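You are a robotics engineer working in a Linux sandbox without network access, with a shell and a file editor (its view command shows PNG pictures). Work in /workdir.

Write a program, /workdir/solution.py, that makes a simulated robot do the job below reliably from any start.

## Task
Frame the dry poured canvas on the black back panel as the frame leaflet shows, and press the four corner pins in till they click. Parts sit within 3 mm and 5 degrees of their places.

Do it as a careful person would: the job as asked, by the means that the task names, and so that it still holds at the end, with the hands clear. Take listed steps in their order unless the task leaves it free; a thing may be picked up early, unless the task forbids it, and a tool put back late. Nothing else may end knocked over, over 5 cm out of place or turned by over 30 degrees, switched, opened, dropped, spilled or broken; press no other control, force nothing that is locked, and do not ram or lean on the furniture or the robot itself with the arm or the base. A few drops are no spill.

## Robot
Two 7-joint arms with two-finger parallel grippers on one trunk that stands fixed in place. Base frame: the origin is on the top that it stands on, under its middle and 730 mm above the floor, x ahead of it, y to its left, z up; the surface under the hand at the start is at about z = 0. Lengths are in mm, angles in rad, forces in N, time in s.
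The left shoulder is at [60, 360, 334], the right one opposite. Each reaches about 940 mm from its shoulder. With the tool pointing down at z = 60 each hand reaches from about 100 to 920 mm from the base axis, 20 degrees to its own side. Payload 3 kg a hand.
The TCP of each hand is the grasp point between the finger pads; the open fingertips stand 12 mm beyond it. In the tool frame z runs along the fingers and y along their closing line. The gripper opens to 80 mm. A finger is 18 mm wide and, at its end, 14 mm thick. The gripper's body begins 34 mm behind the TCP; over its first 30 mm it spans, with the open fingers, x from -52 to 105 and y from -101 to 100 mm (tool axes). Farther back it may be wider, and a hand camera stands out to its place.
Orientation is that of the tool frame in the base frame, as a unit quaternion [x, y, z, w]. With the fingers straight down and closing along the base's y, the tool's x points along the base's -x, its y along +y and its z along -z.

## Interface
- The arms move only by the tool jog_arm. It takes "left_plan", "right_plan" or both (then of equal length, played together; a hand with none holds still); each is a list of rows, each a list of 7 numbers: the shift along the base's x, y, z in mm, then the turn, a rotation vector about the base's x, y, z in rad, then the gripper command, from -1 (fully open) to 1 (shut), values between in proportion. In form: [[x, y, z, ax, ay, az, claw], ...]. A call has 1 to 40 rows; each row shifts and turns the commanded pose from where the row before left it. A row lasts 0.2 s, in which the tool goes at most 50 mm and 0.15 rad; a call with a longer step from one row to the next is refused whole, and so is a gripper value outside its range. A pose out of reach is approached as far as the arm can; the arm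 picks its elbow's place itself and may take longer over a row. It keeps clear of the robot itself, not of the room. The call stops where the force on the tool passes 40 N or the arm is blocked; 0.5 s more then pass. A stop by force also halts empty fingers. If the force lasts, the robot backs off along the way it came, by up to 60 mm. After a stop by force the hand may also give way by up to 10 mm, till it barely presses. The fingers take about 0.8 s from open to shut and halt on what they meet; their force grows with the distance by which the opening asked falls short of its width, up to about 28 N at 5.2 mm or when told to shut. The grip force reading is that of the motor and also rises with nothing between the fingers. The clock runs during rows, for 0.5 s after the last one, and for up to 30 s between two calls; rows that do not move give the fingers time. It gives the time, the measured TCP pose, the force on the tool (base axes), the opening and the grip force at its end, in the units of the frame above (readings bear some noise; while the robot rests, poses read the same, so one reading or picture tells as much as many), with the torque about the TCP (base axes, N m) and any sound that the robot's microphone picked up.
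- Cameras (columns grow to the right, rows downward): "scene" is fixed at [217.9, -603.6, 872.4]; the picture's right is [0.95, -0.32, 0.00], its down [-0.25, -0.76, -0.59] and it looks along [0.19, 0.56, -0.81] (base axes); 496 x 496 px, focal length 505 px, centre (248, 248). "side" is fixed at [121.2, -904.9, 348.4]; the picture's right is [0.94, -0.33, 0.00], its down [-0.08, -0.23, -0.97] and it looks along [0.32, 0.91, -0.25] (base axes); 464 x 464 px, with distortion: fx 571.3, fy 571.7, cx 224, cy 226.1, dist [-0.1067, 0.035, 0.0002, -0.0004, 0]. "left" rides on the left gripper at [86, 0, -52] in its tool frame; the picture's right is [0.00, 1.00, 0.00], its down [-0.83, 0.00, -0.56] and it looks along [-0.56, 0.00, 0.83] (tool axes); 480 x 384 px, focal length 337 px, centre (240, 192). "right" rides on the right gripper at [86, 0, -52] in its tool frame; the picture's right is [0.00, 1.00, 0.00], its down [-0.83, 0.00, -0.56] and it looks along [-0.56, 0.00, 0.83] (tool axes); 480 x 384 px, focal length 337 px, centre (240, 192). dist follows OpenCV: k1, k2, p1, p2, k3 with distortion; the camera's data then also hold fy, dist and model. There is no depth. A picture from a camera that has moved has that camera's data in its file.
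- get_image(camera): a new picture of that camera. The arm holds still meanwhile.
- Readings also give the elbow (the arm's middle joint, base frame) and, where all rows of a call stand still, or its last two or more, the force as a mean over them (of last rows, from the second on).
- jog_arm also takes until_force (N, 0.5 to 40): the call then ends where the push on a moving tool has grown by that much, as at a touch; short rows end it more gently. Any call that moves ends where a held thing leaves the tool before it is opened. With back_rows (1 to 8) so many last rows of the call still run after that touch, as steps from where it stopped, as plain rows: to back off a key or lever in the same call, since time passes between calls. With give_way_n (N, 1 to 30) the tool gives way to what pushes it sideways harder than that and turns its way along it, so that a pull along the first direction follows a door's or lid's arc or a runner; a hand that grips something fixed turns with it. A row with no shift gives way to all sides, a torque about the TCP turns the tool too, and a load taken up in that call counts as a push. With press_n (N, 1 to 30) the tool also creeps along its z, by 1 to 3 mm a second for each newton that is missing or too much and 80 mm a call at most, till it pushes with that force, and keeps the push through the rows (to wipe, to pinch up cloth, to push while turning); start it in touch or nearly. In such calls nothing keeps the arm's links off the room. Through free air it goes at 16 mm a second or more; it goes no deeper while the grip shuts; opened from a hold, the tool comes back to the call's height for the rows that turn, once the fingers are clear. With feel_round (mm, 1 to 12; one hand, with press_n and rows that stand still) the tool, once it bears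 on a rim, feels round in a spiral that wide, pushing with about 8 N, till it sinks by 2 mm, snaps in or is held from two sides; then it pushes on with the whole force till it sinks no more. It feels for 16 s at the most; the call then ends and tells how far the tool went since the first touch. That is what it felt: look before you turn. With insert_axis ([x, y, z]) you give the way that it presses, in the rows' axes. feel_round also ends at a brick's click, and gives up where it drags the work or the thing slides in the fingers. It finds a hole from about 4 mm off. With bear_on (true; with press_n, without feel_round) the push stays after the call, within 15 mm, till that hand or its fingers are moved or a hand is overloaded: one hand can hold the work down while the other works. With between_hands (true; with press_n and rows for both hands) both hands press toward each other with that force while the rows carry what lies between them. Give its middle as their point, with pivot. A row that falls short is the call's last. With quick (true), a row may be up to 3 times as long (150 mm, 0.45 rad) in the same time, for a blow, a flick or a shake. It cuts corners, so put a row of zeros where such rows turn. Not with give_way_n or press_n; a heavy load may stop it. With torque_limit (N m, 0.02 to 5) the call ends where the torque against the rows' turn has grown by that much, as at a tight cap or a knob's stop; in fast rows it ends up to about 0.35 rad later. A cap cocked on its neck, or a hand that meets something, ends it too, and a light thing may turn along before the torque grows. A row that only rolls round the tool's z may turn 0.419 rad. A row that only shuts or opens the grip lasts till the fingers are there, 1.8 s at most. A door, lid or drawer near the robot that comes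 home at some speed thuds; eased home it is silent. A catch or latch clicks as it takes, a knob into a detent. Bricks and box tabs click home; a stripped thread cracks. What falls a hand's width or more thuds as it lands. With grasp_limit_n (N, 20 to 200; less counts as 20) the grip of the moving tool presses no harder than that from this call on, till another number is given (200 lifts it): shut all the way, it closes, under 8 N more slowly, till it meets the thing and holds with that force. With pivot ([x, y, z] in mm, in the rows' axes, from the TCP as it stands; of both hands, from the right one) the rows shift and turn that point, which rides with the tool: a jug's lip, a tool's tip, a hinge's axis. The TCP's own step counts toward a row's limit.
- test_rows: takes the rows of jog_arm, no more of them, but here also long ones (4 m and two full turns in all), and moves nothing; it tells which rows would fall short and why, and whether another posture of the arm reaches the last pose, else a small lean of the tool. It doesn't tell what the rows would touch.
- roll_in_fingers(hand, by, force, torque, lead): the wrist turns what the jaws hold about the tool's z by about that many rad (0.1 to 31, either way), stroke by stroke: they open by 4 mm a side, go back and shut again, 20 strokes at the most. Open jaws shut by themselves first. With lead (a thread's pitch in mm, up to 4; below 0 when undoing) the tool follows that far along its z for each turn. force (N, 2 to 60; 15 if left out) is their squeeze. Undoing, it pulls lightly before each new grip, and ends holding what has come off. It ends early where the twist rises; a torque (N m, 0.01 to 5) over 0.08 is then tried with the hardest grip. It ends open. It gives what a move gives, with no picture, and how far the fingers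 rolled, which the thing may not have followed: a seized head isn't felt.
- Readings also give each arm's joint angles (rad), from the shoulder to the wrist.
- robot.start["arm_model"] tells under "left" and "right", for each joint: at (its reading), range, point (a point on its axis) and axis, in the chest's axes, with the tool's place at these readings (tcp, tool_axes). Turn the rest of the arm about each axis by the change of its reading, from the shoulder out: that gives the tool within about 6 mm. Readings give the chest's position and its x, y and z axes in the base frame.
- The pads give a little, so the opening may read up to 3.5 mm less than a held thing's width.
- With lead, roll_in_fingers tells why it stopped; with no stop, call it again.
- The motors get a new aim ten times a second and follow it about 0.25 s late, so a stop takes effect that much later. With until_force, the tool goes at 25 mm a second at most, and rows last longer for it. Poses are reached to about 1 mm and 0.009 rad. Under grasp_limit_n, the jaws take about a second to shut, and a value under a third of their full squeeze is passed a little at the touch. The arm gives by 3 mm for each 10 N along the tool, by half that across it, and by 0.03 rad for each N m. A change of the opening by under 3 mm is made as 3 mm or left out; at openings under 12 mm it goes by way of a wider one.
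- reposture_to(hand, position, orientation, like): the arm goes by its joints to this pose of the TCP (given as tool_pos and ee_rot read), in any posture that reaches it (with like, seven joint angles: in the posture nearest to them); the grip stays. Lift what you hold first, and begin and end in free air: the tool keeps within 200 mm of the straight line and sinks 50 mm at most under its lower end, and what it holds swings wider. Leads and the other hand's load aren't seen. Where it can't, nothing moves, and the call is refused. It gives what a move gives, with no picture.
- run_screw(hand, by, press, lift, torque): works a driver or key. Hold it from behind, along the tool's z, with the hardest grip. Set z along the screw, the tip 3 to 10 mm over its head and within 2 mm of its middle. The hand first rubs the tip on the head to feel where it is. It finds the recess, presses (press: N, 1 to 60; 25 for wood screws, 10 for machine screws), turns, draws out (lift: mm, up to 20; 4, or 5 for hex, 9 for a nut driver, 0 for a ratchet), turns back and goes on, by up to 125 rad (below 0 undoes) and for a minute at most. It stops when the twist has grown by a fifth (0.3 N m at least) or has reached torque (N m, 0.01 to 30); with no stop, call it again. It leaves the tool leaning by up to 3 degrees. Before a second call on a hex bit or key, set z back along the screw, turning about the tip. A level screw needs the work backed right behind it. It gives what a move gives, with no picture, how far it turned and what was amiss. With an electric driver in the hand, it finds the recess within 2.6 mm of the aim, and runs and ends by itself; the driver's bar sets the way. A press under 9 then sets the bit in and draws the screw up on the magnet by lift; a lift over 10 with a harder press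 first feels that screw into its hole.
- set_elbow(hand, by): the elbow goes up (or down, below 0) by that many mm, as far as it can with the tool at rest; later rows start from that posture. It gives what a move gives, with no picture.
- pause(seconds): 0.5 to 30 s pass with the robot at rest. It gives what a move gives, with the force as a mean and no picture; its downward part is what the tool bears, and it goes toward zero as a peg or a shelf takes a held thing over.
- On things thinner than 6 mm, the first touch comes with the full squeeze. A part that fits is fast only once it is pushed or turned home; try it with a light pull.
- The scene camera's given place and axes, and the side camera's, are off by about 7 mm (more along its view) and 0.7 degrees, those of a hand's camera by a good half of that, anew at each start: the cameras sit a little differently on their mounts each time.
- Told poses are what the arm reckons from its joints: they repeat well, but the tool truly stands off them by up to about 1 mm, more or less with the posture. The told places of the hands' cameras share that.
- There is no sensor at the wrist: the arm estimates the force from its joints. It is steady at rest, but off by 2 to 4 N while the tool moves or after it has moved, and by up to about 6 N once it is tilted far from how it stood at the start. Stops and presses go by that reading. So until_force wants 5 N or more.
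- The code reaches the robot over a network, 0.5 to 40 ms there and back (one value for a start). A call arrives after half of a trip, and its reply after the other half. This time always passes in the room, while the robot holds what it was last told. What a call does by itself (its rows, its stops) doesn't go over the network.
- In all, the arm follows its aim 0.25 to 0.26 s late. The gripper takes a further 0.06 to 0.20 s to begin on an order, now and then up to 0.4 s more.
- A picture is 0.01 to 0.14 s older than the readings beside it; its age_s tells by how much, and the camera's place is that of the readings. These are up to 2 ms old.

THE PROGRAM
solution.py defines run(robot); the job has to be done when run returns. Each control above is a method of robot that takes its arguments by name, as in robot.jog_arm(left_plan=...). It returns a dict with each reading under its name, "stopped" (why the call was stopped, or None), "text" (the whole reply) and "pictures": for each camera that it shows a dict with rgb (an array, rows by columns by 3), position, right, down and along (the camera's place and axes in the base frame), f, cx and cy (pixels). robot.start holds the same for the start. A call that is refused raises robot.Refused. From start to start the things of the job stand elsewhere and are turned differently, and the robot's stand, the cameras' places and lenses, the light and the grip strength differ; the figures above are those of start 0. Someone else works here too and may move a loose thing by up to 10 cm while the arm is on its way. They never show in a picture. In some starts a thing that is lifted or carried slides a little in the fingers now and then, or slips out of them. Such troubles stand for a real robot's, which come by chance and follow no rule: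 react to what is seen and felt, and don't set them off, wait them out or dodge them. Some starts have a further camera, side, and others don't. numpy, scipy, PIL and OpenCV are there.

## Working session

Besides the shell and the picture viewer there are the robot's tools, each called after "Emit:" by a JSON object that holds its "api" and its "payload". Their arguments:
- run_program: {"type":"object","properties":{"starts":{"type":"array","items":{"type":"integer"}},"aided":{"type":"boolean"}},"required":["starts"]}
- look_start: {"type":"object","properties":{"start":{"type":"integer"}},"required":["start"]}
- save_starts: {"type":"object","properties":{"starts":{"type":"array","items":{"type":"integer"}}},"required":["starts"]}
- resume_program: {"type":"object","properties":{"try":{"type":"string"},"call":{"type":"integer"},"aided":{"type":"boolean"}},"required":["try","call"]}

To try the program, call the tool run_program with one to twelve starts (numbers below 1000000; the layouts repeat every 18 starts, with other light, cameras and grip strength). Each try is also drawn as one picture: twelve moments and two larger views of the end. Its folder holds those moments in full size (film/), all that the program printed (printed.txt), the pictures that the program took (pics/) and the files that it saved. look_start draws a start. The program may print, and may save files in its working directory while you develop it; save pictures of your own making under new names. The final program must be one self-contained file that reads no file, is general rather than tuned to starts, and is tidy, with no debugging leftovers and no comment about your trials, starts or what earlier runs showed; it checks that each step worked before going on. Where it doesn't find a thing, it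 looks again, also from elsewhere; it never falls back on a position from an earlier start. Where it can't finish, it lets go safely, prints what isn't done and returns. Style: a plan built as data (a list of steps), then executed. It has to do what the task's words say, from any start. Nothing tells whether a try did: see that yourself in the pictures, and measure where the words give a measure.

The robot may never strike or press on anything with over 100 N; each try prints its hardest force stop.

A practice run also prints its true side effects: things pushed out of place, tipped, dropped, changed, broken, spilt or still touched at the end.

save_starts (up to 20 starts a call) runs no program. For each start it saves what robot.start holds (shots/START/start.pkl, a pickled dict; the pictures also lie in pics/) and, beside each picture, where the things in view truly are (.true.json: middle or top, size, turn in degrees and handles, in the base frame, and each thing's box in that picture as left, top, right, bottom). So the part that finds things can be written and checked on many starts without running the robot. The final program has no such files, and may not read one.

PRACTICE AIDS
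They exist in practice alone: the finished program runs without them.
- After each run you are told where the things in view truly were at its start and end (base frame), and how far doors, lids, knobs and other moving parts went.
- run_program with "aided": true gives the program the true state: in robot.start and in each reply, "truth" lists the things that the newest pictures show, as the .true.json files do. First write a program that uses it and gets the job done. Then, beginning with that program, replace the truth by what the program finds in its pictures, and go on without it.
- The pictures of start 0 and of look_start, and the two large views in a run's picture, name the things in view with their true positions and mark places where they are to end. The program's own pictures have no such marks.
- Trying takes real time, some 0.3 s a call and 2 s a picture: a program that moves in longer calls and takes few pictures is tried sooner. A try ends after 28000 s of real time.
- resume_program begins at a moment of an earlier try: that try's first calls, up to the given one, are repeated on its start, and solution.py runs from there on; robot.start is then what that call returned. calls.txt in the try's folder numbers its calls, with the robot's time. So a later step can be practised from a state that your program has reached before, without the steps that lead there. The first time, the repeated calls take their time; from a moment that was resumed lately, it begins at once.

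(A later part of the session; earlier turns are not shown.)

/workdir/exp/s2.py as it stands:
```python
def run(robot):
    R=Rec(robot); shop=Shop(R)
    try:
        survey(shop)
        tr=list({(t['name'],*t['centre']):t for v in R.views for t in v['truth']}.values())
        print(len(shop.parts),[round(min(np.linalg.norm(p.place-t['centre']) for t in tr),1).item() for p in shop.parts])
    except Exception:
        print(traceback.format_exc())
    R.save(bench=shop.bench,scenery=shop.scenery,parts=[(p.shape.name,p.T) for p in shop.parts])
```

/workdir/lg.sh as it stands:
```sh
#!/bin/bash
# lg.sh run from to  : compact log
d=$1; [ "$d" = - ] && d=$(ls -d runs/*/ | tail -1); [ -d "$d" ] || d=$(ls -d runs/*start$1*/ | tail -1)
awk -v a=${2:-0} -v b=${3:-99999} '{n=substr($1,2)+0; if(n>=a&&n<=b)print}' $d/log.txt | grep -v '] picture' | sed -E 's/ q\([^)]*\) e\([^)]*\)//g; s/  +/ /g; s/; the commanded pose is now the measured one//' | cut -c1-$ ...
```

```bash
cd /workdir && ls; ls runs 2>/dev/null | tail -12; cat ev.sh lq.sh; cat dry.py; cat /tmp/s1.py; sed -n 280,298p src/i_skills.py
```

```text
dev.py
dry.py
ev.sh
exp
explore_head.py
lg.sh
lq.sh
mk.sh
montage.py
old
pics
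runs
shots
show.py
solution.py
src
start0
v
worlds
036_start183
036_start184
036_start186
036_start190
036_start192
036_start194
037_start181
037_start182
037_start183
037_start185
037_start190
037_start192
#!/bin/bash
# ev.sh run from to : events only
W=400 ./lg.sh "$@" | grep -E "^\[[0-9]+\] # (${G:-PICK|FELT|EDGE|NO LAND|LAID|SAYS|DRAG|HANDOVER|sighted})|HARDEST|REFUSED" | sed -E 's/ \((left|right) hand\)://; s/ true-est / te/; s/\] # /] /; s/ (jog|rep) (\S+) .*# HARDEST/ \2 HARDEST/' | cut -c1-${W:-150}
#!/bin/bash
# lq.sh start from to : log with joints
d=$1; [ -d "$d" ] || d=$(ls -d runs/*start$1*/ | tail -1)
awk -v a=${2:-0} -v b=${3:-99999} '{n=substr($1,2)+0; if(n>=a&&n<=b)print}' $d/log.txt | grep -vE '\] picture|every row is in reach|STATE' | sed -E 's/ e\([^)]*\)//; s/ t=[0-9]+//; s/  +/ /g; s/inspect\/close_views\/two_views/insp/; s/; the commanded.*//; s/the force on the tool changed.*/TOUCH/; s/ \((left|right) hand\)//; s/true-est /te/' | cut -c1-${W:-170}
# kinematic dry run with perfect perception:  python3 dry.py L...
import time,sys
exec(open('/workdir/dev.py').read())
class DryRobot:
    class Refused(Exception): pass
    def __init__(s,shop): s.shop=shop; s.n=0
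    def put(s,arm,q,T=None):
        T=arm.chain.forward(q[None])[0][0] if T is None else T; n=arm.name
        return {n+'_joint angles':q,n+'_tool_pos':T[:3,3],n+'_ee_rot':Rotation.from_matrix(T[:3,:3]).as_quat(),'stopped':None}
    def jog_arm(s,**k):
        s.n+=1; r={}
        for arm in s.shop.arms:
            rows=k.get(arm.name+'_plan')
            if rows:
                T=arm.T
                for row in rows: T=stepped(T,np.array(row[:6]))
                q,ok=arm.chain.solve(T[None],arm.reading('joint angles'))
                if not ok[0]: LOG.append('rows beyond limits %s %s q%s'%(arm.name,T[:3,3].round(),q[0].round(1)))
                r.update(s.put(arm,q[0],T)); r[arm.name+'_gripper_width']=max(arm.gap,(20 if s.shop.other(arm).load else WIDTH[0]) if arm.gap==0 else 0)
        return r
    def reposture_to(s,hand,position,like,orientation):
        s.n+=1; arm=s.shop.left if hand=='left' else s.shop.right
        return s.put(arm,np.array(like),pose(Rotation.from_quat(orientation).as_matrix(),position))
    def test_rows(s,**k): s.n+=1; return {'text':'ok'}
WIDTH=[0]; LOG=[]
Arm.look=lambda s:None
def inspect(shop,arm,part):
    close_views(shop,arm,part.shape,part.T,shop.scenery+shop.boxes(part)); part.looks+=1
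    if part.shape is PIN and getattr(part,'laid',0): part.T=shift(*part.place[:2],shop.ground.under(part.place)+5.1)@turn('z',heading(part.T[:3,2]))@LYING
_let=let_go
def let_go(shop,arm): p=_let(shop,arm); p.laid=sys._getframe(1).f_code.co_name=='lay_down'; return p
def last_look(*a): pass
def look_at_load(shop,arm): arm.load.T=arm.T@arm.hold
def edge_in(arm,t): return t
def feel_in(arm,goal,offsets,rim,depth,force): arm.move(shift(z=depth)@goal); return True
_take=take
def take(shop,pick):
    WIDTH[0]=widths_across(pick.part.shape,pick.square[None])[0]; LOG.append('PICK %s %s %s'%(pick.part.shape.name,apply(inverse(shop.bench),pick.part.place).round(),desc(pick))); _take(shop,pick)
_slide=slide
def slide(shop,part,way,arm,T):
    LOG.append('SLIDE %s %s %s way %s %s tips %s z %s y %s'%(sys._getframe(1).f_code.co_name,part.shape.name,apply(inverse(shop.bench),part.place).round(),way[:2].round(),arm.name,apply(inverse(shop.bench)@T,(0,0,12)).round(),T[:3,2].round(1),T[:3,1].round(1)))
    others=[p for p in shop.loose(PIN) if p is not part and math.dist(p.place,part.place+unit(way)*50)<20]
    shop.forget=lambda p:None; shop.sight_parts=lambda v:None
    _slide(shop,part,way,arm,T); del shop.forget
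    for p in others: p.T=shift(*way)@p.T
_sweep=sweep
def sweep(shop,pin):
    a=pin.place; r=_sweep(shop,pin); LOG.append('SWEEP %s %s -> %s'%(r,apply(inverse(shop.bench),a).round(),apply(inverse(shop.bench),pin.place).round())); return r
_press=press_pin
def press_pin(shop,pin):
    try: _press(shop,pin)
    except Trouble as t:
        if 'its hole' not in str(t): raise
        shop.parts.append(pin)
    pin.seated=True; pin.T=nearest_seat(shop,pin)
def lay_canvas(shop,canvas):
    T=shift(*canvas.place)@turn('z',(heading(canvas.T[:3,0])+45)%90-45)
    for arm in shop.arms: arm.gap=80
    shop.park(shop.right)
    for arm in shop.arms[::-1]: shop.travel(arm,shift(z=45)@T@tool_pose((0,90*arm.side,5.5),-90*arm.side))
    canvas.T=shop.free_seats(CANVAS)[0]
    drive({arm:[shift(z=60)@canvas.T@tool_pose((0,98*arm.side,5.5),-90*arm.side)] for arm in shop.arms},30)
    for arm in shop.arms: shop.park(arm)
_route=route; STAT=[]
def route(arm,goal,relief,refused):
    t=time.time(); c=_route(arm,goal,relief,refused); qs=[arm.reading('joint angles')]+[q for _,q in c]
    rooms=[room_along(arm,postures_between(a,b),relief,2).min() for a,b in zip(qs,qs[1:])]
    via=max([q[3]*(q[1]<-0.4) for q in qs[1:-1]],default=0); STAT.append((len(c),time.time()-t))
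    if min(rooms)<5 or via>2.75: LOG.append('  route %s %s -> %s rooms %s via q3 %.2f'%(arm.name,arm.aim[:3,3].round(),[T[:3,3].round().tolist() for T,_ in c],np.round(rooms),via))
    return c
_p=print
def print(*a):
    LOG.append('SAYS '+keep('s')+a[0]+' goals %s'%[x.goal[:3,3].round().tolist() for x in SHOP.arms])
    if sum(l.startswith('SAYS') for l in LOG)>3: raise KeyboardInterrupt
def snap(shop): return dict(parts=[(p.shape.name,p.T.copy(),p.seated) for p in shop.parts],readings={k:v for k,v in shop.readings.items() if k.startswith(('left_','right_'))},arms=[(a.aim,a.gap,a.goal,list(a.shunned),a.hold,shop.parts.index(a.load) if a.load else None) for a in shop.arms])
def restore(L,k):
    global SHOP,CUR
    s=pickle.load(open(f'/tmp/dry{L}.pkl','rb'))[k]; SHOP=shop=world(L); N={x.name:x for x in SEATS}; shop.parts=[]; CUR=None
    for n,T,seated in s['parts']: shop.parts.append(Part(N[n],T)); shop.parts[-1].seated=seated
    shop.readings.update(s['readings']); shop.robot=R=DryRobot(shop)
    for a,v in zip(shop.arms,s['arms']): a.aim,a.gap,a.goal,a.shunned,a.hold,i=v; a.load=None if i is None else shop.parts[i]; a.robot=R
    return shop
SNAPS=[]
def keep(tag):
    if CUR is not None: SNAPS.append(snap(SHOP)); pickle.dump(SNAPS,open(f'/tmp/dry{CUR}.pkl','wb')); return '#%d '%(len(SNAPS)-1)
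    return ''
_adv=advance
def advance(shop,shape): LOG.append('PICKSTATE '+keep('a')); _adv(shop,shape)
def dry(L,verbose=False):
    global SHOP,CUR
    SHOP=shop=world(L); shop.robot=R=DryRobot(shop); LOG.clear(); STAT.clear(); SNAPS.clear(); t=time.time(); CUR=L
    for a in shop.arms: a.robot=R
    try:
        for st in PLAN[1:]: st.action(shop,*st.arguments)
        end='done'
    except (KeyboardInterrupt,Stuck,Trouble) as e: end='FAILED '+str(e)
    _p('L%d'%L,end,'picks',sum(l.startswith('PICK ') for l in LOG),'calls',R.n,'routes',len(STAT),'corners %.2f'%np.mean([s[0] for s in STAT]),'route cpu %.0f of %.0f'%(sum(s[1] for s in STAT),time.time()-t),flush=True)
    for l in dict.fromkeys(LOG):
        if verbose or not l.startswith('PICK'): _p('   ',l[:200])
    return shop
if __name__=='__main__':
    for L in sys.argv[1:]: dry(int(L),bool(os.environ.get('V')))
__name__='x'
exec(open('/workdir/dry.py').read())
for L in map(int,sys.argv[1:]):
    SHOP=shop=world(L); shop.robot=R=DryRobot(shop); CUR=None; LOG.clear()
    for a in shop.arms: a.robot=R
    for sh in (SPACER,CANVAS):
        for p,S in zip([p for p in shop.parts if p.shape is sh],SEATS[sh]): p.T=shop.bench@S; p.seated=True
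    pin=min((p for p in shop.parts if p.shape is PIN),key=lambda p:math.dist(p.place[:2],(60,-360)))
    t=time.time(); st=strokes(shop,pin); _p('L',L,'head',apply(pin.T,HEAD),'tip',apply(pin.T,TIP),len(st),'strokes %.1f s'%(time.time()-t))
    for c,P,_ in st[:4]: _p('  %.1f'%c,apply(P[0],(100,0,-17)),apply(P[-1],(100,0,-17)),'heading %.0f dip %.0f'%(heading(P[0][:3,0]),math.degrees(math.asin(-P[0][2,0]))))
    _p(sweep(shop,pin),pin.place,'%.1f s'%(time.time()-t),LOG, 'cost after',pick_cost(shop.arms,pin,shop.free_seats(PIN),shop.relief(pin),14))

def strokes(shop, pin):
    """Strokes that push a pin to where it can be taken, or at least farther into the open, as (cost,
    poses of the rail, shift of the pin), cheapest first."""
    relief, found = shop.relief(pin), []
    ways = ((crowded, length * frame[:3, 0], list(strokes_along(shop, pin, frame, length, relief)))
            for crowded, length, frame in pushes(shop, pin, relief))
    for crowded, way, options in itertools.islice((way for way in ways if way[2]), 14):
        later = pick_cost(shop.arms, Part(PIN, shift(*way) @ pin.T), [], relief, AWKWARD)
        if later < AWKWARD or crowded < 0.8 * crowding(relief, apply(pin.T, HEAD)):
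            found += [(cost + later + 10 * crowded + np.linalg.norm(way) / 150, poses, way) for cost, poses in options]
    return sorted(found, key=lambda stroke: stroke[0])


def sweep(shop, pin):
    """Takes a loose lower rail by one end, and pushes a pin into the open with the other. Tells
    whether there was a way to do that."""
    grips, relief = GRIPS[LOWER_RAIL], shop.relief(pin)
    grips = grips.square[(grips.detours == DIRECT) & (grips.square[:, 0, 3] < -35) & (grips.square[:, 2, 3] < 20)]
```

```bash
cd /workdir && G='PICK|NO LAND|LAID|SAYS|DRAG|WAIT|HANDOVER|END|inspect pin|sighted pin|STATE cpu' W=170 ./ev.sh 181 | head -70; cat dev.py
```

```text
[63] sighted pin 0.94 [-173.5 -373.9 5.1] up 0.11
[63] sighted pin 0.92 [ 123.5 -136.3 17.5] up 0.11
[63] sighted pin 0.89 [-157.6 13.6 12.5] up 0.46
[63] sighted pin 0.88 [ 16.2 -181.7 18.3] up 0.07
[73] PICK spacer [-154.8 -235.1 22.6] L2.2(o37/p0 k0 d0.0)
[90] NO LANDING
[126] PICK spacer [ -60.4 -279.5 24.3] L3.0(o37/p0 k10 d0.0)
[133] SAYS Trying again: the left arm stopped short (stopped in row 1 the force on the tool passed its limit at 40 N (the readings are from after the stop)).
[146] PICK spacer [ -58.1 -279.5 24.3] L3.0(o0/p0 k10 d0.1)
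[233] STATE cpu 70 real 285
[245] inspect pin 0.72 [ 0.3 0.8 -1.3 0.1 1.4 -0. ] te[ 0.6 -0.1 0.4] tilt 65 at [-158.6 14.4 11.6] misfit 118.3
[249] WAIT pin [-158.6 14.4 11.6] R2.4(l39 k0 d0.2)
[258] inspect pin 0.57 [ 1. 0.4 0.3 1.7 -3.1 -0.2] te[-0.6 -0.6 -0.3] tilt 83 at [ 16.5 -181.2 17.3] misfit 135.5
[258] sighted pin 0.58 [ 16.3 -181. 17.3] up 0.13
[258] WAIT None
[259] PICK pin [ 16.5 -181.2 17.3] L6.3(l0E k0 d4.0)
[289] LAID [120.4 249.2 17.1]
[301] inspect pin 0.85 [ 0.1 0.1 -0.1 0.1 -0.6 -0. ] te[ 0.4 0.3 -0.4] tilt 83 at [ 123.5 -136.1 17.4] misfit 92.3
[301] WAIT None
[302] PICK pin [ 123.5 -136.1 17.4] R6.4(l0f k20 d4.0)
[326] LAID [-89.3 275.2 17.3]
[338] inspect pin 0.89 [-0.1 -0.7 -0.3 0.1 -0.9 -0. ] te[ 0.8 -0.3 0.8] tilt 83 at [-172.9 -373.4 5.2] misfit 301.4
[338] WAIT None
[338] DRAG sweep [-172.9 -373.4 5.2]
[352] PICK lower rail [ 68.5 301.3 29. ] L1.9(o56/p-25 k0 d4.0)
[383] LAID [ 30.2 298.9 29.3]
[383] DRAG swept True [-157.5 -415.7 5.2]
[394] inspect pin 0.01 [ -6.4 -6.2 -5. -6.7 -13.5 1.7] te[-25.6 1.1 -4.9] tilt 83 at [-149.5 -412.9 10.9] misfit 333.5
[394] sighted pin 0.89 [-175.7 -411.6 5.3] up 0.11
[394] WAIT None
[394] DRAG sweep [-175.7 -411.6 5.3]
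[394] DRAG swept False [-175.7 -411.6 5.3]
[394] DRAG no shove
[394] DRAG pin [-175.7 -411.6 5.3] [array([19., 6.]), array([20., -0.]), array([-16., -12.])]
[394] SAYS Trying again: there is no way to take the pin.
[407] inspect pin 0.88 [ 0. 0. -0.1 -0.1 -0.8 0. ] te[ 0.4 -0.1 0.8] tilt 83 at [-175.6 -411.6 5.2] misfit 351.3
[407] WAIT None
[407] DRAG sweep [-175.6 -411.6 5.2]
[407] DRAG swept False [-175.6 -411.6 5.2]
[407] DRAG no shove
[407] DRAG pin [-175.6 -411.6 5.2] [array([19., 6.]), array([20., -0.]), array([-16., -13.])]
[407] SAYS Trying again: there is no way to take the pin.
[420] inspect pin 0.87 [ 0.2 0.2 0. 0.1 0.9 -0. ] te[0.5 0. 0.9] tilt 83 at [-175.6 -411.7 5.1] misfit 351.5
[420] WAIT None
[420] DRAG sweep [-175.6 -411.7 5.1]
[420] DRAG swept False [-175.6 -411.7 5.1]
[420] DRAG no shove
[420] DRAG pin [-175.6 -411.7 5.1] [array([19., 6.]), array([20., -0.]), array([-16., -12.])]
[420] SAYS Trying again: there is no way to take the pin.
[429] inspect pin 0.88 [-0.5 -0.3 -0.1 -0. -0.8 0. ] te[ 0.4 -0.3 0.5] tilt 83 at [-175.6 -411.4 5.5] misfit 351.0
[429] WAIT None
[429] DRAG sweep [-175.6 -411.4 5.5]
[429] DRAG swept False [-175.6 -411.4 5.5]
[429] DRAG no shove
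[429] DRAG pin [-175.6 -411.4 5.5] [array([19., 6.]), array([20., -0.]), array([-16., -12.])]
[429] SAYS Trying again: there is no way to take the pin.
[443] inspect pin 0.88 [ 0.2 -0.4 0.5 -0.3 0.2 0. ] te[ 1. -0.5 0.7] tilt 83 at [-176.2 -411.2 5.3] misfit 351.2
[443] WAIT None
[443] DRAG sweep [-176.2 -411.2 5.3]
[443] DRAG swept False [-176.2 -411.2 5.3]
[443] DRAG no shove
[443] DRAG pin [-176.2 -411.2 5.3] [array([20., -0.]), array([-16., -13.]), array([-19., -7.])]
[443] SAYS Trying again: there is no way to take the pin.
[455] inspect pin 0.84 [-0.4 1. -0.9 0.4 0.3 -0.1] te[-0.1 0.1 0.3] tilt 83 at [-175. -411.8 5.7] misfit 351.2
[455] WAIT None
[455] DRAG sweep [-175. -411.8 5.7]
[455] DRAG swept False [-175. -411.8 5.7]
[455] DRAG no shove
[455] DRAG pin [-175. -411.8 5.7] [array([19., 6.]), array([20., -1.]), array([-16., -12.])]
[455] SAYS Trying again: there is no way to take the pin.
import pickle, glob, sys, os, time
for f in sorted(glob.glob('/workdir/src/[a-y]_*.py')):
    exec(compile(open(f).read(), f, 'exec'))
from PIL import Image
np.set_printoptions(precision=1,suppress=True,linewidth=200)
def overlay(view, items, scale=2, crop=None, boxes=()):
    im=cv2.resize(view.rgb.astype(np.uint8),None,fx=scale,fy=scale,interpolation=cv2.INTER_CUBIC)
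    allp=[]
    for shape,T in items:
        at,px,n,_=view.drawn(shape,T,boxes); allp.append(px)
        for p in px: cv2.circle(im,tuple(np.round(((p+0.5)*scale-0.5)*16).astype(int)),12,(0,255,255),-1,cv2.LINE_AA,4)
    if crop is not None:
        c=np.concatenate(allp); c=(c.min(0)+c.max(0))/2*scale if len(c) else view.centre*scale
        im=cv2.getRectSubPix(im,crop,tuple(map(float,c)))
    return im[::-1,::-1]
def sheet(ims,out,cols):
    h=max(i.shape[0] for i in ims); w=max(i.shape[1] for i in ims)
    W=np.zeros((h*((len(ims)+cols-1)//cols),w*cols,3),np.uint8)
    for j,i in enumerate(ims): W[j//cols*h:j//cols*h+i.shape[0],j%cols*w:j%cols*w+i.shape[1]]=i
    Image.fromarray(W).save(out)
def load(run):
    D=pickle.load(open(run+'/out.pkl','rb')); V=[]; L={'left':Lens(),'right':Lens()}
    for v in D['views']:
        h=v['hand']; s=v['state']; T=pose(Rotation.from_quat(s[h+'_ee_rot']).as_matrix(),s[h+'_tool_pos'])
        w=View(v['pic'],L[h],finger_blinds(T,s[h+'_gripper_width'])); w.tool=T; w.tag=v['tag']; w.truth=v['truth']; w.state=s; w.hand=h; V.append(w)
    return V
def truths(V):
    return list({(t['name'],*t['centre']):t for v in V for t in v.truth}.values())
NAMES={'spacer':'canvas spacer','lower rail':'lower frame rail','upper rail':'upper frame rail','pin':'corner pin','canvas':'dry poured canvas'}
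class Fake:
    def __init__(s,start): s.start=start
def world(n):
    D=pickle.load(open(f'/workdir/worlds/{n}.pkl','rb')); shop=Shop(Fake(D['start'])); shop.bench=D['bench']; shop.furnish(placed(D['leaflet'],LEAFLET.boxes))
    S={s.name:s for s in SEATS}; shop.parts=[Part(S[k],T) for k,T in D['parts']]; return shop
def loaded(run):
    """views with calibrated lenses, and the states"""
    run=run if os.path.isdir(str(run)) else sorted(glob.glob(f'/workdir/runs/*start{run}'))[-1]
    V=load(run); S=pickle.load(open(run+'/states.pkl','rb')); s=S[min(S)]
    for v,d in zip(V,pickle.load(open(run+'/out.pkl','rb'))['views']): v.n=d['n']; v.lens.error,v.lens.board_tints=s['lens'][v.hand=='left']
    return {v.n:v for v in V},S
def deg(T): return untwist(T)*[1,1,1,57.3,57.3,57.3]
def state(run,n):
    run=run if os.path.isdir(str(run)) else sorted(glob.glob(f'/workdir/runs/*start{run}'))[-1]
    S=pickle.load(open(run+'/states.pkl','rb')); s=S[max(k for k in S if k<=n)]
    D=pickle.load(open('/workdir/worlds/0.pkl','rb')); shop=Shop(Fake(dict(D['start'],arm_model=s['model'])))
    N={x.name:x for x in SEATS}; shop.bench=s['bench']; shop.furnish(s['backdrop'][:2] if 'backdrop' in s else s['scenery'][len(FIXTURES+PEG_BOXES):][:2])
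    for k,T,seated in s['parts']: shop.parts.append(Part(N[k],T)); shop.parts[-1].seated=seated
    return shop
def desc(p):
    G=p.square; skew=math.degrees(np.linalg.norm(step_between(G,p.grip)[3:]))
    if p.part.shape is PIN: d='l%d%s'%(round(math.degrees(math.asin(-G[2,2]))),'' if G[2,0]<1e-6 else 'f')+('E' if abs(G[2,1])>.5 else 's' if apply(G,(0,0,8))[2]<12 else '')
    else: d='o%d/p%d'%(apply(G,(0,0,12))[0],round(math.degrees(math.asin(G[0,2]))))
    return '%s%.1f(%s k%d d%.1f)'%(p.arm.name[0].upper(),p.cost,d,round(skew),p.detour)
```

```bash
cd /workdir && cat /tmp/top.py; cat /tmp/g1.py; cat /tmp/s2.py; ./lq.sh 181 85 146
```

```text
exec(open('/workdir/dev.py').read())
def top(shop,lab):
    r=shop.relief(); h=r.heights
    g=(np.clip(h,0,130)/130)**0.6*200+30
    im=np.dstack([g]*3).astype(np.uint8)
    for p in shop.parts:
        m=Relief(p.boxes).heights>0
        im[m]={'pin':(255,220,0),'spacer':(255,255,255),'canvas':(200,60,200),'lower rail':(150,70,20),'upper rail':(200,110,40)}[p.shape.name]
    im=np.ascontiguousarray(im[60:720,200:1250])   # x -40..620, y -550..500
    for a in shop.arms:
        c=a.chain.shoulder[:2]-Relief.CORNER-(60,200); cv2.circle(im,(int(c[1]),int(c[0])),105,(255,0,0),1)
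    im=np.ascontiguousarray(im[::-1,::-1]); cv2.putText(im,lab,(10,40),0,1.3,(0,255,255),2)
    return cv2.resize(im,None,fx=0.62,fy=0.62,interpolation=cv2.INTER_AREA)
sheet([top(world(int(n)),'L'+n) for n in sys.argv[1:]],'/workdir/v/a.png',3)
exec(open('/workdir/dev.py').read())
for L in range(18):
    shop=world(L)
    for p in shop.loose(PIN):
        for c in ((60,-360),(60,360)):
            h,t=apply(p.T,HEAD),apply(p.T,TIP)
            if math.dist(p.place[:2],c)<185: print(L,'head',h.round(),'r %.0f'%math.dist(h[:2],c),'tip',t.round(),'r %.0f'%math.dist(t[:2],c),'board x>%.0f y>%.0f'%(shop.bench[0,3]-145,shop.bench[1,3]-380),[desc(k) for k in itertools.islice(picks_for(shop.arms,p,[],Relief([],shop.ground)),2)])
__name__='x'
exec(open('/workdir/dry.py').read())
rng=np.random.default_rng(int(sys.argv[1]))
for L in map(int,sys.argv[2:]):
    SHOP=shop=world(L); shop.robot=R=DryRobot(shop); CUR=None; LOG.clear()
    for a in shop.arms: a.robot=R
    for sh in (SPACER,CANVAS):
        for p,S in zip([p for p in shop.parts if p.shape is sh],SEATS[sh]): p.T=shop.bench@S; p.seated=True
    pin=min((p for p in shop.parts if p.shape is PIN),key=lambda p:math.dist(p.place[:2],(60,-360)))
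    pin.T=shift(*rng.normal(0,1.5,2))@shift(*pin.place)@turn('z',rng.normal(0,3))@shift(*-pin.place)@pin.T
    t=time.time(); st=strokes(shop,pin); _p('L',L,'head',apply(pin.T,HEAD),'tip',apply(pin.T,TIP),len(st),'strokes %.1f s'%(time.time()-t))
    grips, relief = GRIPS[LOWER_RAIL], shop.relief(pin)
    grips = grips.square[(grips.detours == DIRECT) & (grips.square[:, 0, 3] < -35) & (grips.square[:, 2, 3] < 20)]
    widths = widths_across(LOWER_RAIL, grips)
    ends = [(rail, turn("z", a)) for rail in shop.loose(LOWER_RAIL) for a in (0, 180)]
    taking = np.array([pick_costs(shop.arms, rail.T @ spin @ grips, widths, shop.relief(rail)) for rail, spin in ends])
    for c,P,w in st:
        h=np.max([hand_costs(shop.arms, T @ grips, relief) for T in P[[0, len(P) // 2, -1]]], 0)
        if np.isfinite(h.min()): _p('  %.1f'%c,w[:2].round(),apply(P[0],(100,0,-17))[:2].round(),'heading %.0f dip %.0f'%(heading(P[0][:3,0]),math.degrees(math.asin(-P[0][2,0]))),h.min(1),(taking+h).min((0,2)))
[85] rep seat/pass_to/swing L0 p(276.5 -266.8 126.2) F(0.1 2.0 -0.8) w19.2 q(1.2 0.6 0.1 1.8 -0.3 0.7 -1.1) 
[86] jog seat/pass_to L1 p(276.6 -266.8 126.2) F(-0.3 2.1 -1.0) w19.2 q(1.2 0.6 0.1 1.8 -0.3 0.7 -1.1) 
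[87] rep seat/pass_to/swing L0 p(394.0 -13.5 98.1) F(0.2 -0.5 -0.2) w19.2 q(0.9 0.3 0.0 2.5 0.4 0.3 -1.1) 
[88] jog seat/pass_to L1 p(393.9 -14.0 98.2) F(0.3 -0.5 -0.1) w19.2 q(0.9 0.3 0.0 2.5 0.4 0.3 -1.1) 
[89] jog seat/pass_to L2 p(392.9 -13.3 73.4) F(1.8 -0.1 0.3) w19.2 q(0.8 0.3 0.0 2.4 0.4 0.2 -1.1) 
[90] # look_at_load spacer 0.47 [ 1.1 0.1 -4.8 0.4 -6.1 -0.9] te[-0.1 -2.3 0.4] tilt 6
[90] # NO LANDING
[91] jog seat L6 p(393.3 -13.7 88.9) F(0.7 -0.2 -2.5) w19.2 q(0.8 0.3 0.0 2.5 0.4 0.3 -1.1) 
[92] # look_at_load spacer 0.45 [ 0.1 0.1 -0.3 -0.1 0.1 -0. ] te[-0.5 -2. 0.1] tilt 6
[94] jog seat/pass_to L4 p(393.2 -13.0 138.1) F(0.3 0.9 -2.1) w19.2 q(0.9 0.2 -0.0 2.5 0.3 0.4 -1.0) 
[95] rep seat/pass_to/swing L0 p(313.1 -90.9 74.7) F(1.8 1.1 -0.5) w19.2 q(1.1 0.5 -0.0 2.1 -0.2 0.8 -3.5) 
[96] jog seat/pass_to L1 p(313.1 -90.9 74.5) F(1.5 0.8 -0.3) w19.2 q(1.1 0.5 -0.0 2.1 -0.2 0.8 -3.5) 
[97] # look_at_load spacer 0.67 [ 0.1 0.4 -0.6 0.5 -1.1 -0.2] te[-0.7 2.2 1.1] tilt 0
[99] jog seat/lower_bar/feel_in/feel_in L10 p(313.0 -91.1 57.6) F(1.7 0.6 0.9) w19.2 q(1.1 0.5 -0.0 2.1 -0.2 0.8 -3.5) 
[100] jog seat/lower_bar/feel_in/feel_in/touch {'until_force': 9} L8 p(313.0 -91.0 54.1) F(1.3 0.5 1.7) w19.2 q(1.1 0.5 0.0 2.1 -0.2 0.8 -3.5) stopped in row 7: TOUCH
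[101] jog seat/lower_bar/feel_in/feel_in L3 p(311.5 -91.8 57.8) F(1.2 0.7 -0.2) w19.2 q(1.1 0.5 0.0 2.1 -0.2 0.8 -3.5) 
[102] jog seat/lower_bar/feel_in/feel_in/touch {'until_force': 9} L8 p(312.4 -92.3 54.2) F(1.0 -0.3 1.5) w19.2 q(1.1 0.5 0.0 2.1 -0.2 0.8 -3.5) stopped in row 7: TOUCH
[103] jog seat/lower_bar/feel_in/feel_in L4 p(312.4 -89.9 57.4) F(0.5 -0.6 -0.2) w19.2 q(1.1 0.5 0.0 2.1 -0.2 0.8 -3.5) 
[104] jog seat/lower_bar/feel_in/feel_in/touch {'until_force': 9} L8 p(312.9 -89.9 54.2) F(0.8 0.1 1.0) w19.2 q(1.1 0.5 0.0 2.1 -0.2 0.8 -3.5) stopped in row 7: TOUCH
[105] jog seat/lower_bar/feel_in/feel_in L4 p(313.7 -91.9 57.5) F(-0.3 1.0 -0.6) w19.2 q(1.1 0.5 0.0 2.1 -0.2 0.8 -3.5) 
[106] jog seat/lower_bar/feel_in/feel_in/touch {'until_force': 9} L8 p(313.4 -92.5 48.4) F(0.6 0.2 0.8) w19.2 q(1.1 0.5 0.0 2.1 -0.2 0.8 -3.5) 
[106] # FELT spacer True [8.7, 8.8, 8.8] end [ 0.8 -1.3 3. ] depth 3.0
[107] jog seat/lower_bar/touch {'until_force': 9} L4 p(313.3 -92.6 46.0) F(0.1 2.4 6.2) w19.2 q(1.1 0.5 0.0 2.1 -0.2 0.8 -3.5) 
[107] # LOWERED True drop 0.0
[108] jog seat/let_go/set_gap L3 p(313.4 -92.7 45.9) F(1.0 0.8 1.4) w27.3 q(1.1 0.5 0.0 2.1 -0.2 0.8 -3.5) 
[109] jog seat/let_go L5 p(313.3 -92.2 80.7) F(-0.1 0.6 -0.9) w27.3 q(1.1 0.5 0.0 2.1 -0.2 0.9 -3.5) 
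[111] rep insp/pass_to/swing L0 p(324.5 -118.0 147.1) F(1.7 -0.2 -1.1) w27.3 q(1.0 0.4 0.0 2.0 -0.1 1.0 -3.4) 
[112] jog insp/pass_to L1 p(325.0 -119.0 147.4) F(1.7 0.7 -0.6) w80.0 q(1.0 0.4 0.0 2.0 -0.1 1.0 -3.4) 
[115] rep insp/pass_to/swing L0 p(318.7 -43.5 165.3) F(1.3 -0.6 -1.2) w80.0 q(1.0 0.1 -0.0 2.5 0.7 0.5 1.4) 
[116] jog insp/pass_to L1 p(317.0 -44.2 165.0) F(1.5 0.0 -1.5) w80.0 q(1.0 0.1 -0.0 2.5 0.7 0.5 1.4) 
[117] # inspect spacer 0.83 [-0.6 0.8 0.1 0.4 -0. -0.4] te[-0.8 0.6 0.4] tilt 0 at [-39.2 0.6 33.6] misfit 1.6
[119] rep insp/pass_to/swing L0 p(313.4 -295.9 149.4) F(2.7 0.7 -0.2) w80.0 q(1.1 0.6 0.0 1.8 0.9 0.6 1.5) 
[120] jog insp/pass_to L1 p(314.3 -296.7 149.6) F(2.4 1.1 -0.2) w80.0 q(1.1 0.6 0.0 1.8 0.9 0.6 1.4) 
[123] rep insp/pass_to/swing L0 p(281.2 -266.0 137.5) F(1.8 1.2 -1.7) w80.0 q(1.2 0.5 0.0 2.0 0.1 0.4 -0.2) 
[124] jog insp/pass_to L1 p(280.3 -265.7 137.8) F(1.8 0.9 -1.1) w80.0 q(1.2 0.5 0.0 2.0 0.1 0.4 -0.2) 
[125] # inspect spacer 0.82 [0.5 0. 0.2 1. 0. 0. ] te[ 0.3 -0.3 0.7] tilt 0 at [ -60.4 -279.5 24.3] misfit 280.5
[126] # PICK spacer [ -60.4 -279.5 24.3] L3.0(o37/p0 k10 d0.0)
[127] jog take/set_gap L3 p(280.3 -265.7 137.8) F(2.1 0.9 -1.4) w37.8 q(1.2 0.5 0.0 2.0 0.1 0.4 -0.2) 
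[128] jog take/pass_to L3 p(291.9 -293.8 95.8) F(0.4 1.4 -0.5) w37.8 q(1.4 0.7 -0.1 1.7 -0.1 0.7 -0.2) 
[129] jog take/pass_to L1 p(291.7 -295.0 71.2) F(-0.3 1.4 0.7) w37.8 q(1.4 0.8 -0.1 1.6 -0.1 0.7 -0.2) 
[130] # last_look spacer 0.60 [-0.7 -0.2 -0. -0. -0. 0.1] te[0. 0.4 0.7] tilt 0
[131] jog take L3 p(291.4 -295.5 54.8) F(0.2 0.4 0.4) w37.8 q(1.4 0.8 -0.1 1.6 -0.1 0.7 -0.2) 
[132] jog take/touch {'until_force': 8} L5 p(291.4 -295.4 40.3) F(1.0 0.9 0.6) w37.8 q(1.4 0.8 -0.1 1.6 -0.1 0.6 -0.2) 
[133] jog take/set_gap L3 p(291.2 -295.8 41.6) F(0.4 1.0 0.1) w18.2 q(1.4 0.8 -0.1 1.6 -0.1 0.6 -0.2) stopped in row 1: the force on the tool passed its limit at 40 N (th
[133] # SAYS Trying again: the left arm stopped short (stopped in row 1: the force on the tool passed its limit at 40 N (the readings are from after the stop)
[134] jog recover/set_gap L3 p(291.2 -295.8 41.6) F(0.7 0.8 -0.9) w25.2 q(1.4 0.8 -0.1 1.6 -0.1 0.6 -0.2) 
[135] jog recover L4 p(291.4 -295.7 69.5) F(0.9 1.5 -2.2) w25.2 q(1.4 0.8 -0.1 1.6 -0.1 0.7 -0.2) 
[137] rep insp/pass_to/swing L0 p(341.3 -295.7 120.2) F(0.6 2.0 -1.2) w25.2 q(1.3 0.7 -0.1 1.6 -0.1 0.8 -0.3) 
[138] jog insp/pass_to L1 p(341.8 -295.6 120.2) F(0.3 2.1 -0.8) w79.7 q(1.3 0.7 -0.1 1.6 -0.1 0.8 -0.3) 
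[139] rep insp/pass_to/swing L0 p(326.4 -273.7 138.0) F(0.1 -0.1 -1.7) w79.7 q(1.1 0.6 0.0 1.8 0.3 0.6 -1.2) 
[140] jog insp/pass_to L1 p(327.6 -274.0 137.7) F(-0.3 0.3 -1.1) w79.7 q(1.1 0.6 0.0 1.8 0.3 0.6 -1.2) 
[143] rep insp/pass_to/swing L0 p(317.8 -332.3 154.8) F(-0.3 2.1 -2.3) w79.7 q(1.2 0.8 0.0 1.4 -0.1 1.0 -1.8) 
[144] jog insp/pass_to L1 p(317.5 -332.5 153.5) F(-0.8 1.3 -1.5) w79.7 q(1.2 0.8 0.0 1.4 -0.1 0.9 -1.8) 
[145] # inspect spacer 0.88 [ 0.7 -2. 0. -0.8 -0.1 0. ] te[ 0. -0.3 0.7] tilt 0 at [ -58.1 -279.5 24.3] misfit 280.3
[146] # PICK spacer [ -58.1 -279.5 24.3] L3.0(o0/p0 k10 d0.1)
```

```bash
cd /workdir && rm -f v/a.png && python3 /tmp/top.py 1 5; ls -t v | head -3
```

```text
a.png
b.png
scenes1.png
```

View /workdir/v/a.png

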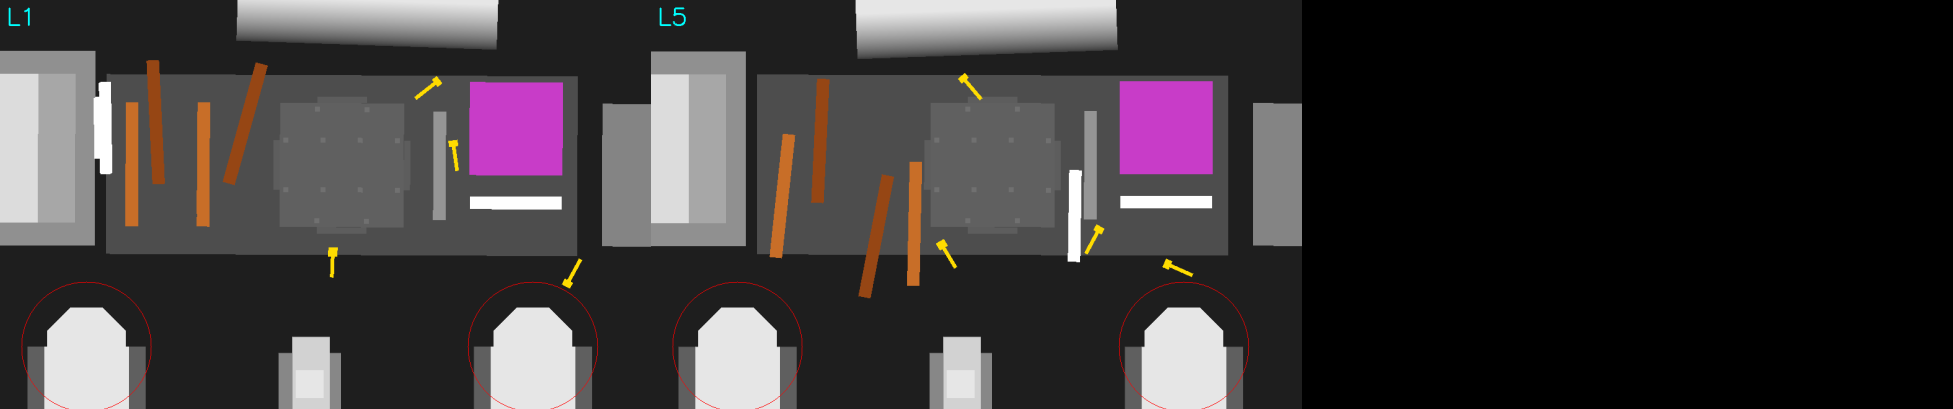

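```bash
cd /workdir && python3 /tmp/g1.py; time python3 /tmp/s2.py 1 1 5 2>&1 | cut -c1-150 | head -60
```

```text
1 head [ 162. -416.    8.] r 116 tip [ 201. -437.    3.] r 160 board x>208 y>-432 []
2 head [ 132. -247.    7.] r 134 tip [ 174. -240.   21.] r 166 board x>158 y>-283 ['L11.1(l-33fs k0 d4.0)', 'L15.5(l-18s k40 d4.0)']
5 head [ 193. -333.    8.] r 136 tip [ 175. -374.    2.] r 116 board x>208 y>-431 []
7 head [ 133. -240.    9.] r 140 tip [ 167. -212.   17.] r 182 board x>158 y>-332 ['L9.4(l-35 k0 d4.0)', 'L9.6(l-35 k10 d4.0)']
9 head [ 233. -313.   21.] r 180 tip [ 193. -298.   10.] r 147 board x>208 y>-331 ['L5.3(l32f k0 d4.0)', 'L5.7(l32 k0 d4.0)']
10 head [ 175. -257.   22.] r 154 tip [ 192. -297.    9.] r 146 board x>158 y>-282 ['L10.0(l45 k20 d4.0)', 'L10.4(l45f k20 d4.0)']
11 head [ 145. -261.    8.] r 130 tip [ 133. -219.    2.] r 159 board x>158 y>-382 ['L10.8(l0E k0 d4.0)', 'L11.5(l0E k0 d4.0)']
15 head [ 165. -340.    8.] r 107 tip [ 179. -298.    3.] r 134 board x>208 y>-432 []
L 1 head [ 162.4 -414.7    7.8] tip [ 201.6 -435.1    2.6] 19 strokes 10.7 s
  12.8 [  1. 160.] [ 149. -452.] heading 180 dip 13 [0.7 inf] [2.5 inf]
  13.0 [  8. -44.] [ 145. -393.] heading -170 dip 13 [0.8 inf] [2.7 inf]
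  13.5 [  1. 160.] [ 149. -452.] heading 180 dip 15 [0.9 inf] [2.7 inf]
  13.6 [  8. -44.] [ 145. -393.] heading -170 dip 15 [ 1. inf] [2.9 inf]
L 5 head [ 191.  -331.8    8.5] tip [ 173.9 -372.5    2.4] 21 strokes 12.7 s
  11.7 [ 0. 75.] [ 163. -389.] heading 180 dip 15 [0.6 1.8] [1.6 1.8]
  12.3 [ 0. 45.] [ 163. -389.] heading 180 dip 15 [0.6 1.8] [1.6 1.8]
  12.3 [-19. 108.] [ 187. -387.] heading -170 dip 28 [inf 0.9] [inf  1.]
  12.4 [  0. 110.] [ 171. -389.] heading 180 dip 21 [inf 1.8] [inf 1.8]
  12.4 [ 0. 75.] [ 171. -389.] heading 180 dip 17 [0.6 1.8] [1.7 1.8]
  12.5 [-38. 217.] [ 187. -387.] heading -170 dip 28 [inf 0.9] [inf  1.]
  12.7 [ 0. 75.] [ 171. -389.] heading 180 dip 21 [inf 1.8] [inf 1.8]
  12.7 [ 8. 44.] [ 161. -387.] heading 170 dip 21 [inf 3.6] [inf 3.7]
  12.9 [-13.  74.] [ 180. -388.] heading -170 dip 21 [1.  0.9] [2.1 1. ]
  12.9 [-27. 158.] [ 187. -387.] heading -170 dip 28 [inf 0.9] [inf  1.]
  13.0 [ 0. 45.] [ 171. -389.] heading 180 dip 17 [0.6 1.8] [1.7 1.8]
  13.2 [ 0. 75.] [ 178. -389.] heading 180 dip 21 [0.9 1.7] [2.  1.8]
  13.3 [ 0. 45.] [ 171. -389.] heading 180 dip 21 [inf 1.8] [inf 1.8]
  13.4 [  0. 110.] [ 178. -389.] heading 180 dip 28 [inf 1.7] [inf 1.9]
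  13.7 [ 0. 75.] [ 178. -389.] heading 180 dip 28 [inf 1.7] [inf 1.9]
  13.7 [ 8. 44.] [ 168. -388.] heading 170 dip 28 [inf 3.4] [inf 3.6]
  13.8 [ 0. 45.] [ 178. -389.] heading 180 dip 21 [0.9 1.7] [2.  1.8]
  13.9 [-13.  74.] [ 187. -387.] heading -170 dip 28 [inf 0.9] [inf  1.]
  13.9 [-8. 44.] [ 180. -388.] heading -170 dip 21 [1.  0.9] [2.1 1. ]
  14.3 [ 0. 45.] [ 178. -389.] heading 180 dip 28 [inf 1.7] [inf 1.9]
  14.9 [-8. 44.] [ 187. -387.] heading -170 dip 28 [inf 0.9] [inf  1.]
real	0m37.553s
user	0m34.692s
sys	0m3.038s
```

```bash
cd /workdir && G='PICK|NO LAND|LAID|SAYS|DRAG|WAIT|HANDOVER|END|inspect pin|sighted pin|STATE cpu' W=150 ./ev.sh 185 190 520 | head -44; ./lq.sh 185 300 400 | grep -E 'sweep' | head -30
```

```text
[190] STATE cpu 69 real 260
[202] inspect pin 0.81 [ 0.5 -0.5 0.4 1.9 3.7 -0.5] te[-0.3 -0.2 -0. ] tilt 76 at [-144. 71.6 15. ] misfit 80.8
[202] WAIT None
[203] PICK pin [-144. 71.6 15. ] L5.1(l0f k0 d4.0)
[225] LAID [ 59.6 199.5 17.9]
[237] inspect pin 0.82 [-0.5 1.7 0.3 -0.5 0.3 -0. ] te[-0.7 -0.3 -0.1] tilt 93 at [124.3 35.7 21.1] misfit 78.8
[237] WAIT None
[238] PICK pin [124.3 35.7 21.1] R5.6(l0 k10 d4.0)
[261] LAID [ -0.3 225.3 18. ]
[273] inspect pin 0.66 [-0. -0.5 0.6 -0.2 0.9 0. ] te[-0.5 -0.7 -0.6] tilt 83 at [-120.8 -162.9 17.6] misfit 95.4
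[273] WAIT None
[274] PICK pin [-120.8 -162.9 17.6] L6.5(l0E k0 d4.0)
[301] LAID [ 88.9 -200.7 18. ]
[311] inspect pin 0.86 [-0.5 -0.7 -0.5 0. 0.3 -0. ] te[-0.4 -0.7 -0.5] tilt 83 at [-167.9 -300.9 5.5] misfit 249.4
[311] WAIT None
[312] DRAG sweep [-167.9 -300.9 5.5]
[327] PICK lower rail [ 38.5 278.4 29.1] R1.6(o-40/p40 k0 d4.0)
[359] LAID [ -30.2 -349.5 28.9]
[359] DRAG swept True [-167.9 -190.9 5.5]
[371] inspect pin 0.00 [-0.9 0.2 -6.4 13.5 -0.5 -1.5] te[-44.6 -76.8 0.3] tilt 83 at [-170.6 -196.8 5.7] misfit 158.6
[371] sighted pin 0.76 [-214.7 -273.4 5.2] up 0.12
[371] WAIT None
[371] DRAG sweep [-214.7 -273.4 5.2]
[371] DRAG swept False [-214.7 -273.4 5.2]
[371] DRAG no shove
[371] DRAG pin [-214.7 -273.4 5.2] [array([ 1., 75.]), array([ 1., 45.]), array([ 13., -16.])]
[371] SAYS Trying again: there is no way to take the pin.
[389] inspect pin 0.86 [-0. -0.2 0.4 0.1 -0.4 -0. ] te[-0.7 -0.7 0.8] tilt 83 at [-214.6 -273. 5.2] misfit 237.1
[389] WAIT None
[389] DRAG sweep [-214.6 -273. 5.2]
[389] DRAG swept False [-214.6 -273. 5.2]
[389] DRAG no shove
[389] DRAG pin [-214.6 -273. 5.2] [array([ 1., 45.]), array([ 1., 75.]), array([ 13., -16.])]
[389] SAYS Trying again: there is no way to take the pin.
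[399] inspect pin 0.84 [-0.3 0.1 0.2 -0. -0.5 0. ] te[-0.5 -0.8 0.4] tilt 83 at [-214.8 -272.8 5.6] misfit 237.0
[399] WAIT None
[399] DRAG sweep [-214.8 -272.8 5.6]
[399] DRAG swept False [-214.8 -272.8 5.6]
[399] DRAG no shove
[399] DRAG pin [-214.8 -272.8 5.6] [array([ 1., 45.]), array([ 1., 75.]), array([ 13., -16.])]
[399] SAYS Trying again: there is no way to take the pin.
[410] inspect pin 0.87 [ 0.3 -0. -0.3 -0.1 1.1 0. ] te[-0.6 -0.6 0.7] tilt 83 at [-214.6 -273. 5.3] misfit 237.1
[410] WAIT None
[410] DRAG sweep [-214.6 -273. 5.3]
[312] # DRAG sweep [-167.9 -300.9 5.5]
[313] rep free_pins/free_one/sweep/within_reach/make_way/park/pass_to/swing L0 p(577.8 -4.7 412.1) F(2.7 2.1 0.5) w80.1 q(0.6 0.3 0.0 1.5 0.1 1.4 -1.1) 
[314] rep free_pins/free_one/sweep/within_reach/make_way/park/pass_to/swing L0 p(479.4 400.4 600.0) F(3.0 1.3 -0.1) w80.1 q(-0.1 -0.4 -0.0 1.7 -0.0 1.7 -0.1) 
[315] jog free_pins/free_one/sweep/within_reach/make_way/park/pass_to L1 p(480.5 399.6 600.0) F(1.7 3.4 0.7) w80.1 q(-0.1 -0.3 -0.0 1.7 -0.0 1.7 -0.1) 
[320] rep free_pins/free_one/sweep/insp/pass_to/swing R0 p(571.2 -73.6 414.0) F(-0.2 -0.8 -0.1) w21.6 q(0.4 0.1 0.1 1.7 0.0 1.3 0.5) 
[321] rep free_pins/free_one/sweep/insp/pass_to/swing R0 p(356.5 226.4 173.8) F(1.1 0.0 -1.7) w21.6 q(1.1 0.5 0.0 1.7 0.1 0.9 1.0) 
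[322] jog free_pins/free_one/sweep/insp/pass_to R1 p(356.5 226.3 173.9) F(1.3 0.0 -1.9) w80.1 q(1.1 0.5 0.0 1.7 0.1 0.9 1.0) 
[325] rep free_pins/free_one/sweep/insp/pass_to/swing R0 p(349.7 152.2 152.4) F(0.3 -1.3 -1.0) w80.1 q(1.0 0.3 0.0 2.3 -0.0 0.3 0.0) 
[326] jog free_pins/free_one/sweep/insp/pass_to R1 p(349.8 152.4 152.3) F(0.8 -1.2 -1.0) w80.1 q(1.0 0.3 0.0 2.3 -0.0 0.3 0.0) 
[328] jog free_pins/free_one/sweep/take/set_gap R3 p(349.8 152.3 152.3) F(0.8 -1.1 -0.9) w36.0 q(1.0 0.3 0.0 2.3 -0.0 0.3 0.0) 
[329] rep free_pins/free_one/sweep/take/pass_to/swing R0 p(328.5 187.2 109.2) F(-2.4 -1.6 0.3) w36.0 q(1.1 0.5 0.0 2.1 -0.5 0.5 -0.4) 
[330] rep free_pins/free_one/sweep/take/pass_to/swing R0 p(344.3 228.6 81.2) F(-1.6 -2.0 0.9) w36.0 q(1.2 0.7 0.0 1.9 -1.1 0.7 -1.0) 
[331] jog free_pins/free_one/sweep/take/pass_to R1 p(344.1 228.5 81.0) F(-1.8 -1.1 0.0) w36.0 q(1.2 0.7 -0.0 1.9 -1.1 0.7 -0.9) 
[333] jog free_pins/free_one/sweep/take R2 p(344.1 229.0 65.2) F(-0.8 -0.7 -0.3) w36.0 q(1.2 0.7 -0.0 1.8 -1.1 0.7 -0.9) 
[334] jog free_pins/free_one/sweep/take/touch {'until_force': 8} R7 p(343.9 229.3 47.2) F(-1.6 -0.2 0.0) w36.0 q(1.2 0.7 -0.0 1.8 -1.2 0.7 -0.9) 
[335] jog free_pins/free_one/sweep/take/set_gap R3 p(343.9 229.2 47.3) F(-3.1 0.0 0.5) w19.8 q(1.2 0.7 -0.0 1.8 -1.2 0.7 -0.9) 
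[336] jog free_pins/free_one/sweep/take/touch {'until_force': 18} R4 p(343.4 229.0 58.6) F(-1.4 -1.2 -1.6) w19.8 q(1.2 0.7 -0.0 1.8 -1.2 0.7 -0.9) 
[337] jog free_pins/free_one/sweep/take R4 p(344.3 229.2 83.6) F(-1.0 0.4 -1.2) w19.8 q(1.2 0.7 0.0 1.9 -1.1 0.7 -1.0) 
[339] rep free_pins/free_one/sweep/pass_to/swing R0 p(343.7 228.6 164.3) F(0.9 0.5 -2.9) w19.8 q(1.2 0.5 0.1 1.9 -1.0 0.8 -1.1) 
[340] jog free_pins/free_one/sweep/pass_to R1 p(345.1 228.6 163.6) F(0.2 -0.3 -2.5) w19.8 q(1.2 0.5 0.1 1.9 -1.0 0.8 -1.1) 
[341] rep free_pins/free_one/sweep/pass_to/swing R0 p(485.0 -131.4 160.8) F(0.9 1.6 -1.6) w19.8 q(0.6 0.2 0.0 2.3 -0.6 0.9 -0.6) 
[342] rep free_pins/free_one/sweep/pass_to/swing R0 p(336.6 -390.9 144.6) F(0.4 0.4 -1.7) w19.8 q(-0.1 -0.2 -0.0 2.8 -0.1 1.0 -0.0) 
[343] jog free_pins/free_one/sweep/pass_to R1 p(338.0 -390.9 144.3) F(-0.4 0.5 -2.1) w19.8 q(-0.1 -0.2 -0.0 2.8 -0.1 1.0 -0.0) 
[344] jog free_pins/free_one/sweep/pass_to R4 p(337.9 -390.8 93.6) F(2.3 1.4 -0.5) w19.8 q(-0.1 -0.0 -0.0 2.8 -0.1 0.8 -0.0) 
[346] jog free_pins/free_one/sweep {'until_force': 12} R40 p(299.4 -251.9 73.0) F(0.2 -0.7 -3.2) w19.8 q(0.2 0.0 0.2 2.9 0.2 0.7 0.2) 
[347] jog free_pins/free_one/sweep {'until_force': 12} R2 p(299.6 -242.6 72.9) F(0.1 -1.2 -3.2) w19.8 q(0.2 0.0 0.2 2.9 0.2 0.7 0.2) 
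[348] jog free_pins/free_one/sweep R9 p(338.3 -242.8 93.5) F(0.3 0.4 -4.3) w19.8 q(0.1 0.0 0.2 2.7 0.2 0.8 0.2) 
[351] jog free_pins/free_one/sweep/lay_down/pass_to R4 p(337.4 -242.8 143.6) F(2.4 1.3 -5.0) w19.8 q(0.1 -0.1 0.2 2.7 0.2 1.0 0.2) 
[352] rep free_pins/free_one/sweep/lay_down/pass_to/swing R0 p(372.3 -401.8 92.3) F(0.2 0.8 -2.8) w19.8 q(-0.1 0.2 -0.0 2.5 -0.1 1.1 -0.1) 
[353] jog free_pins/free_one/sweep/lay_down/pass_to R1 p(371.2 -401.9 92.0) F(0.2 0.6 -3.1) w19.8 q(-0.1 0.2 -0.0 2.5 -0.1 1.1 -0.1) 
```

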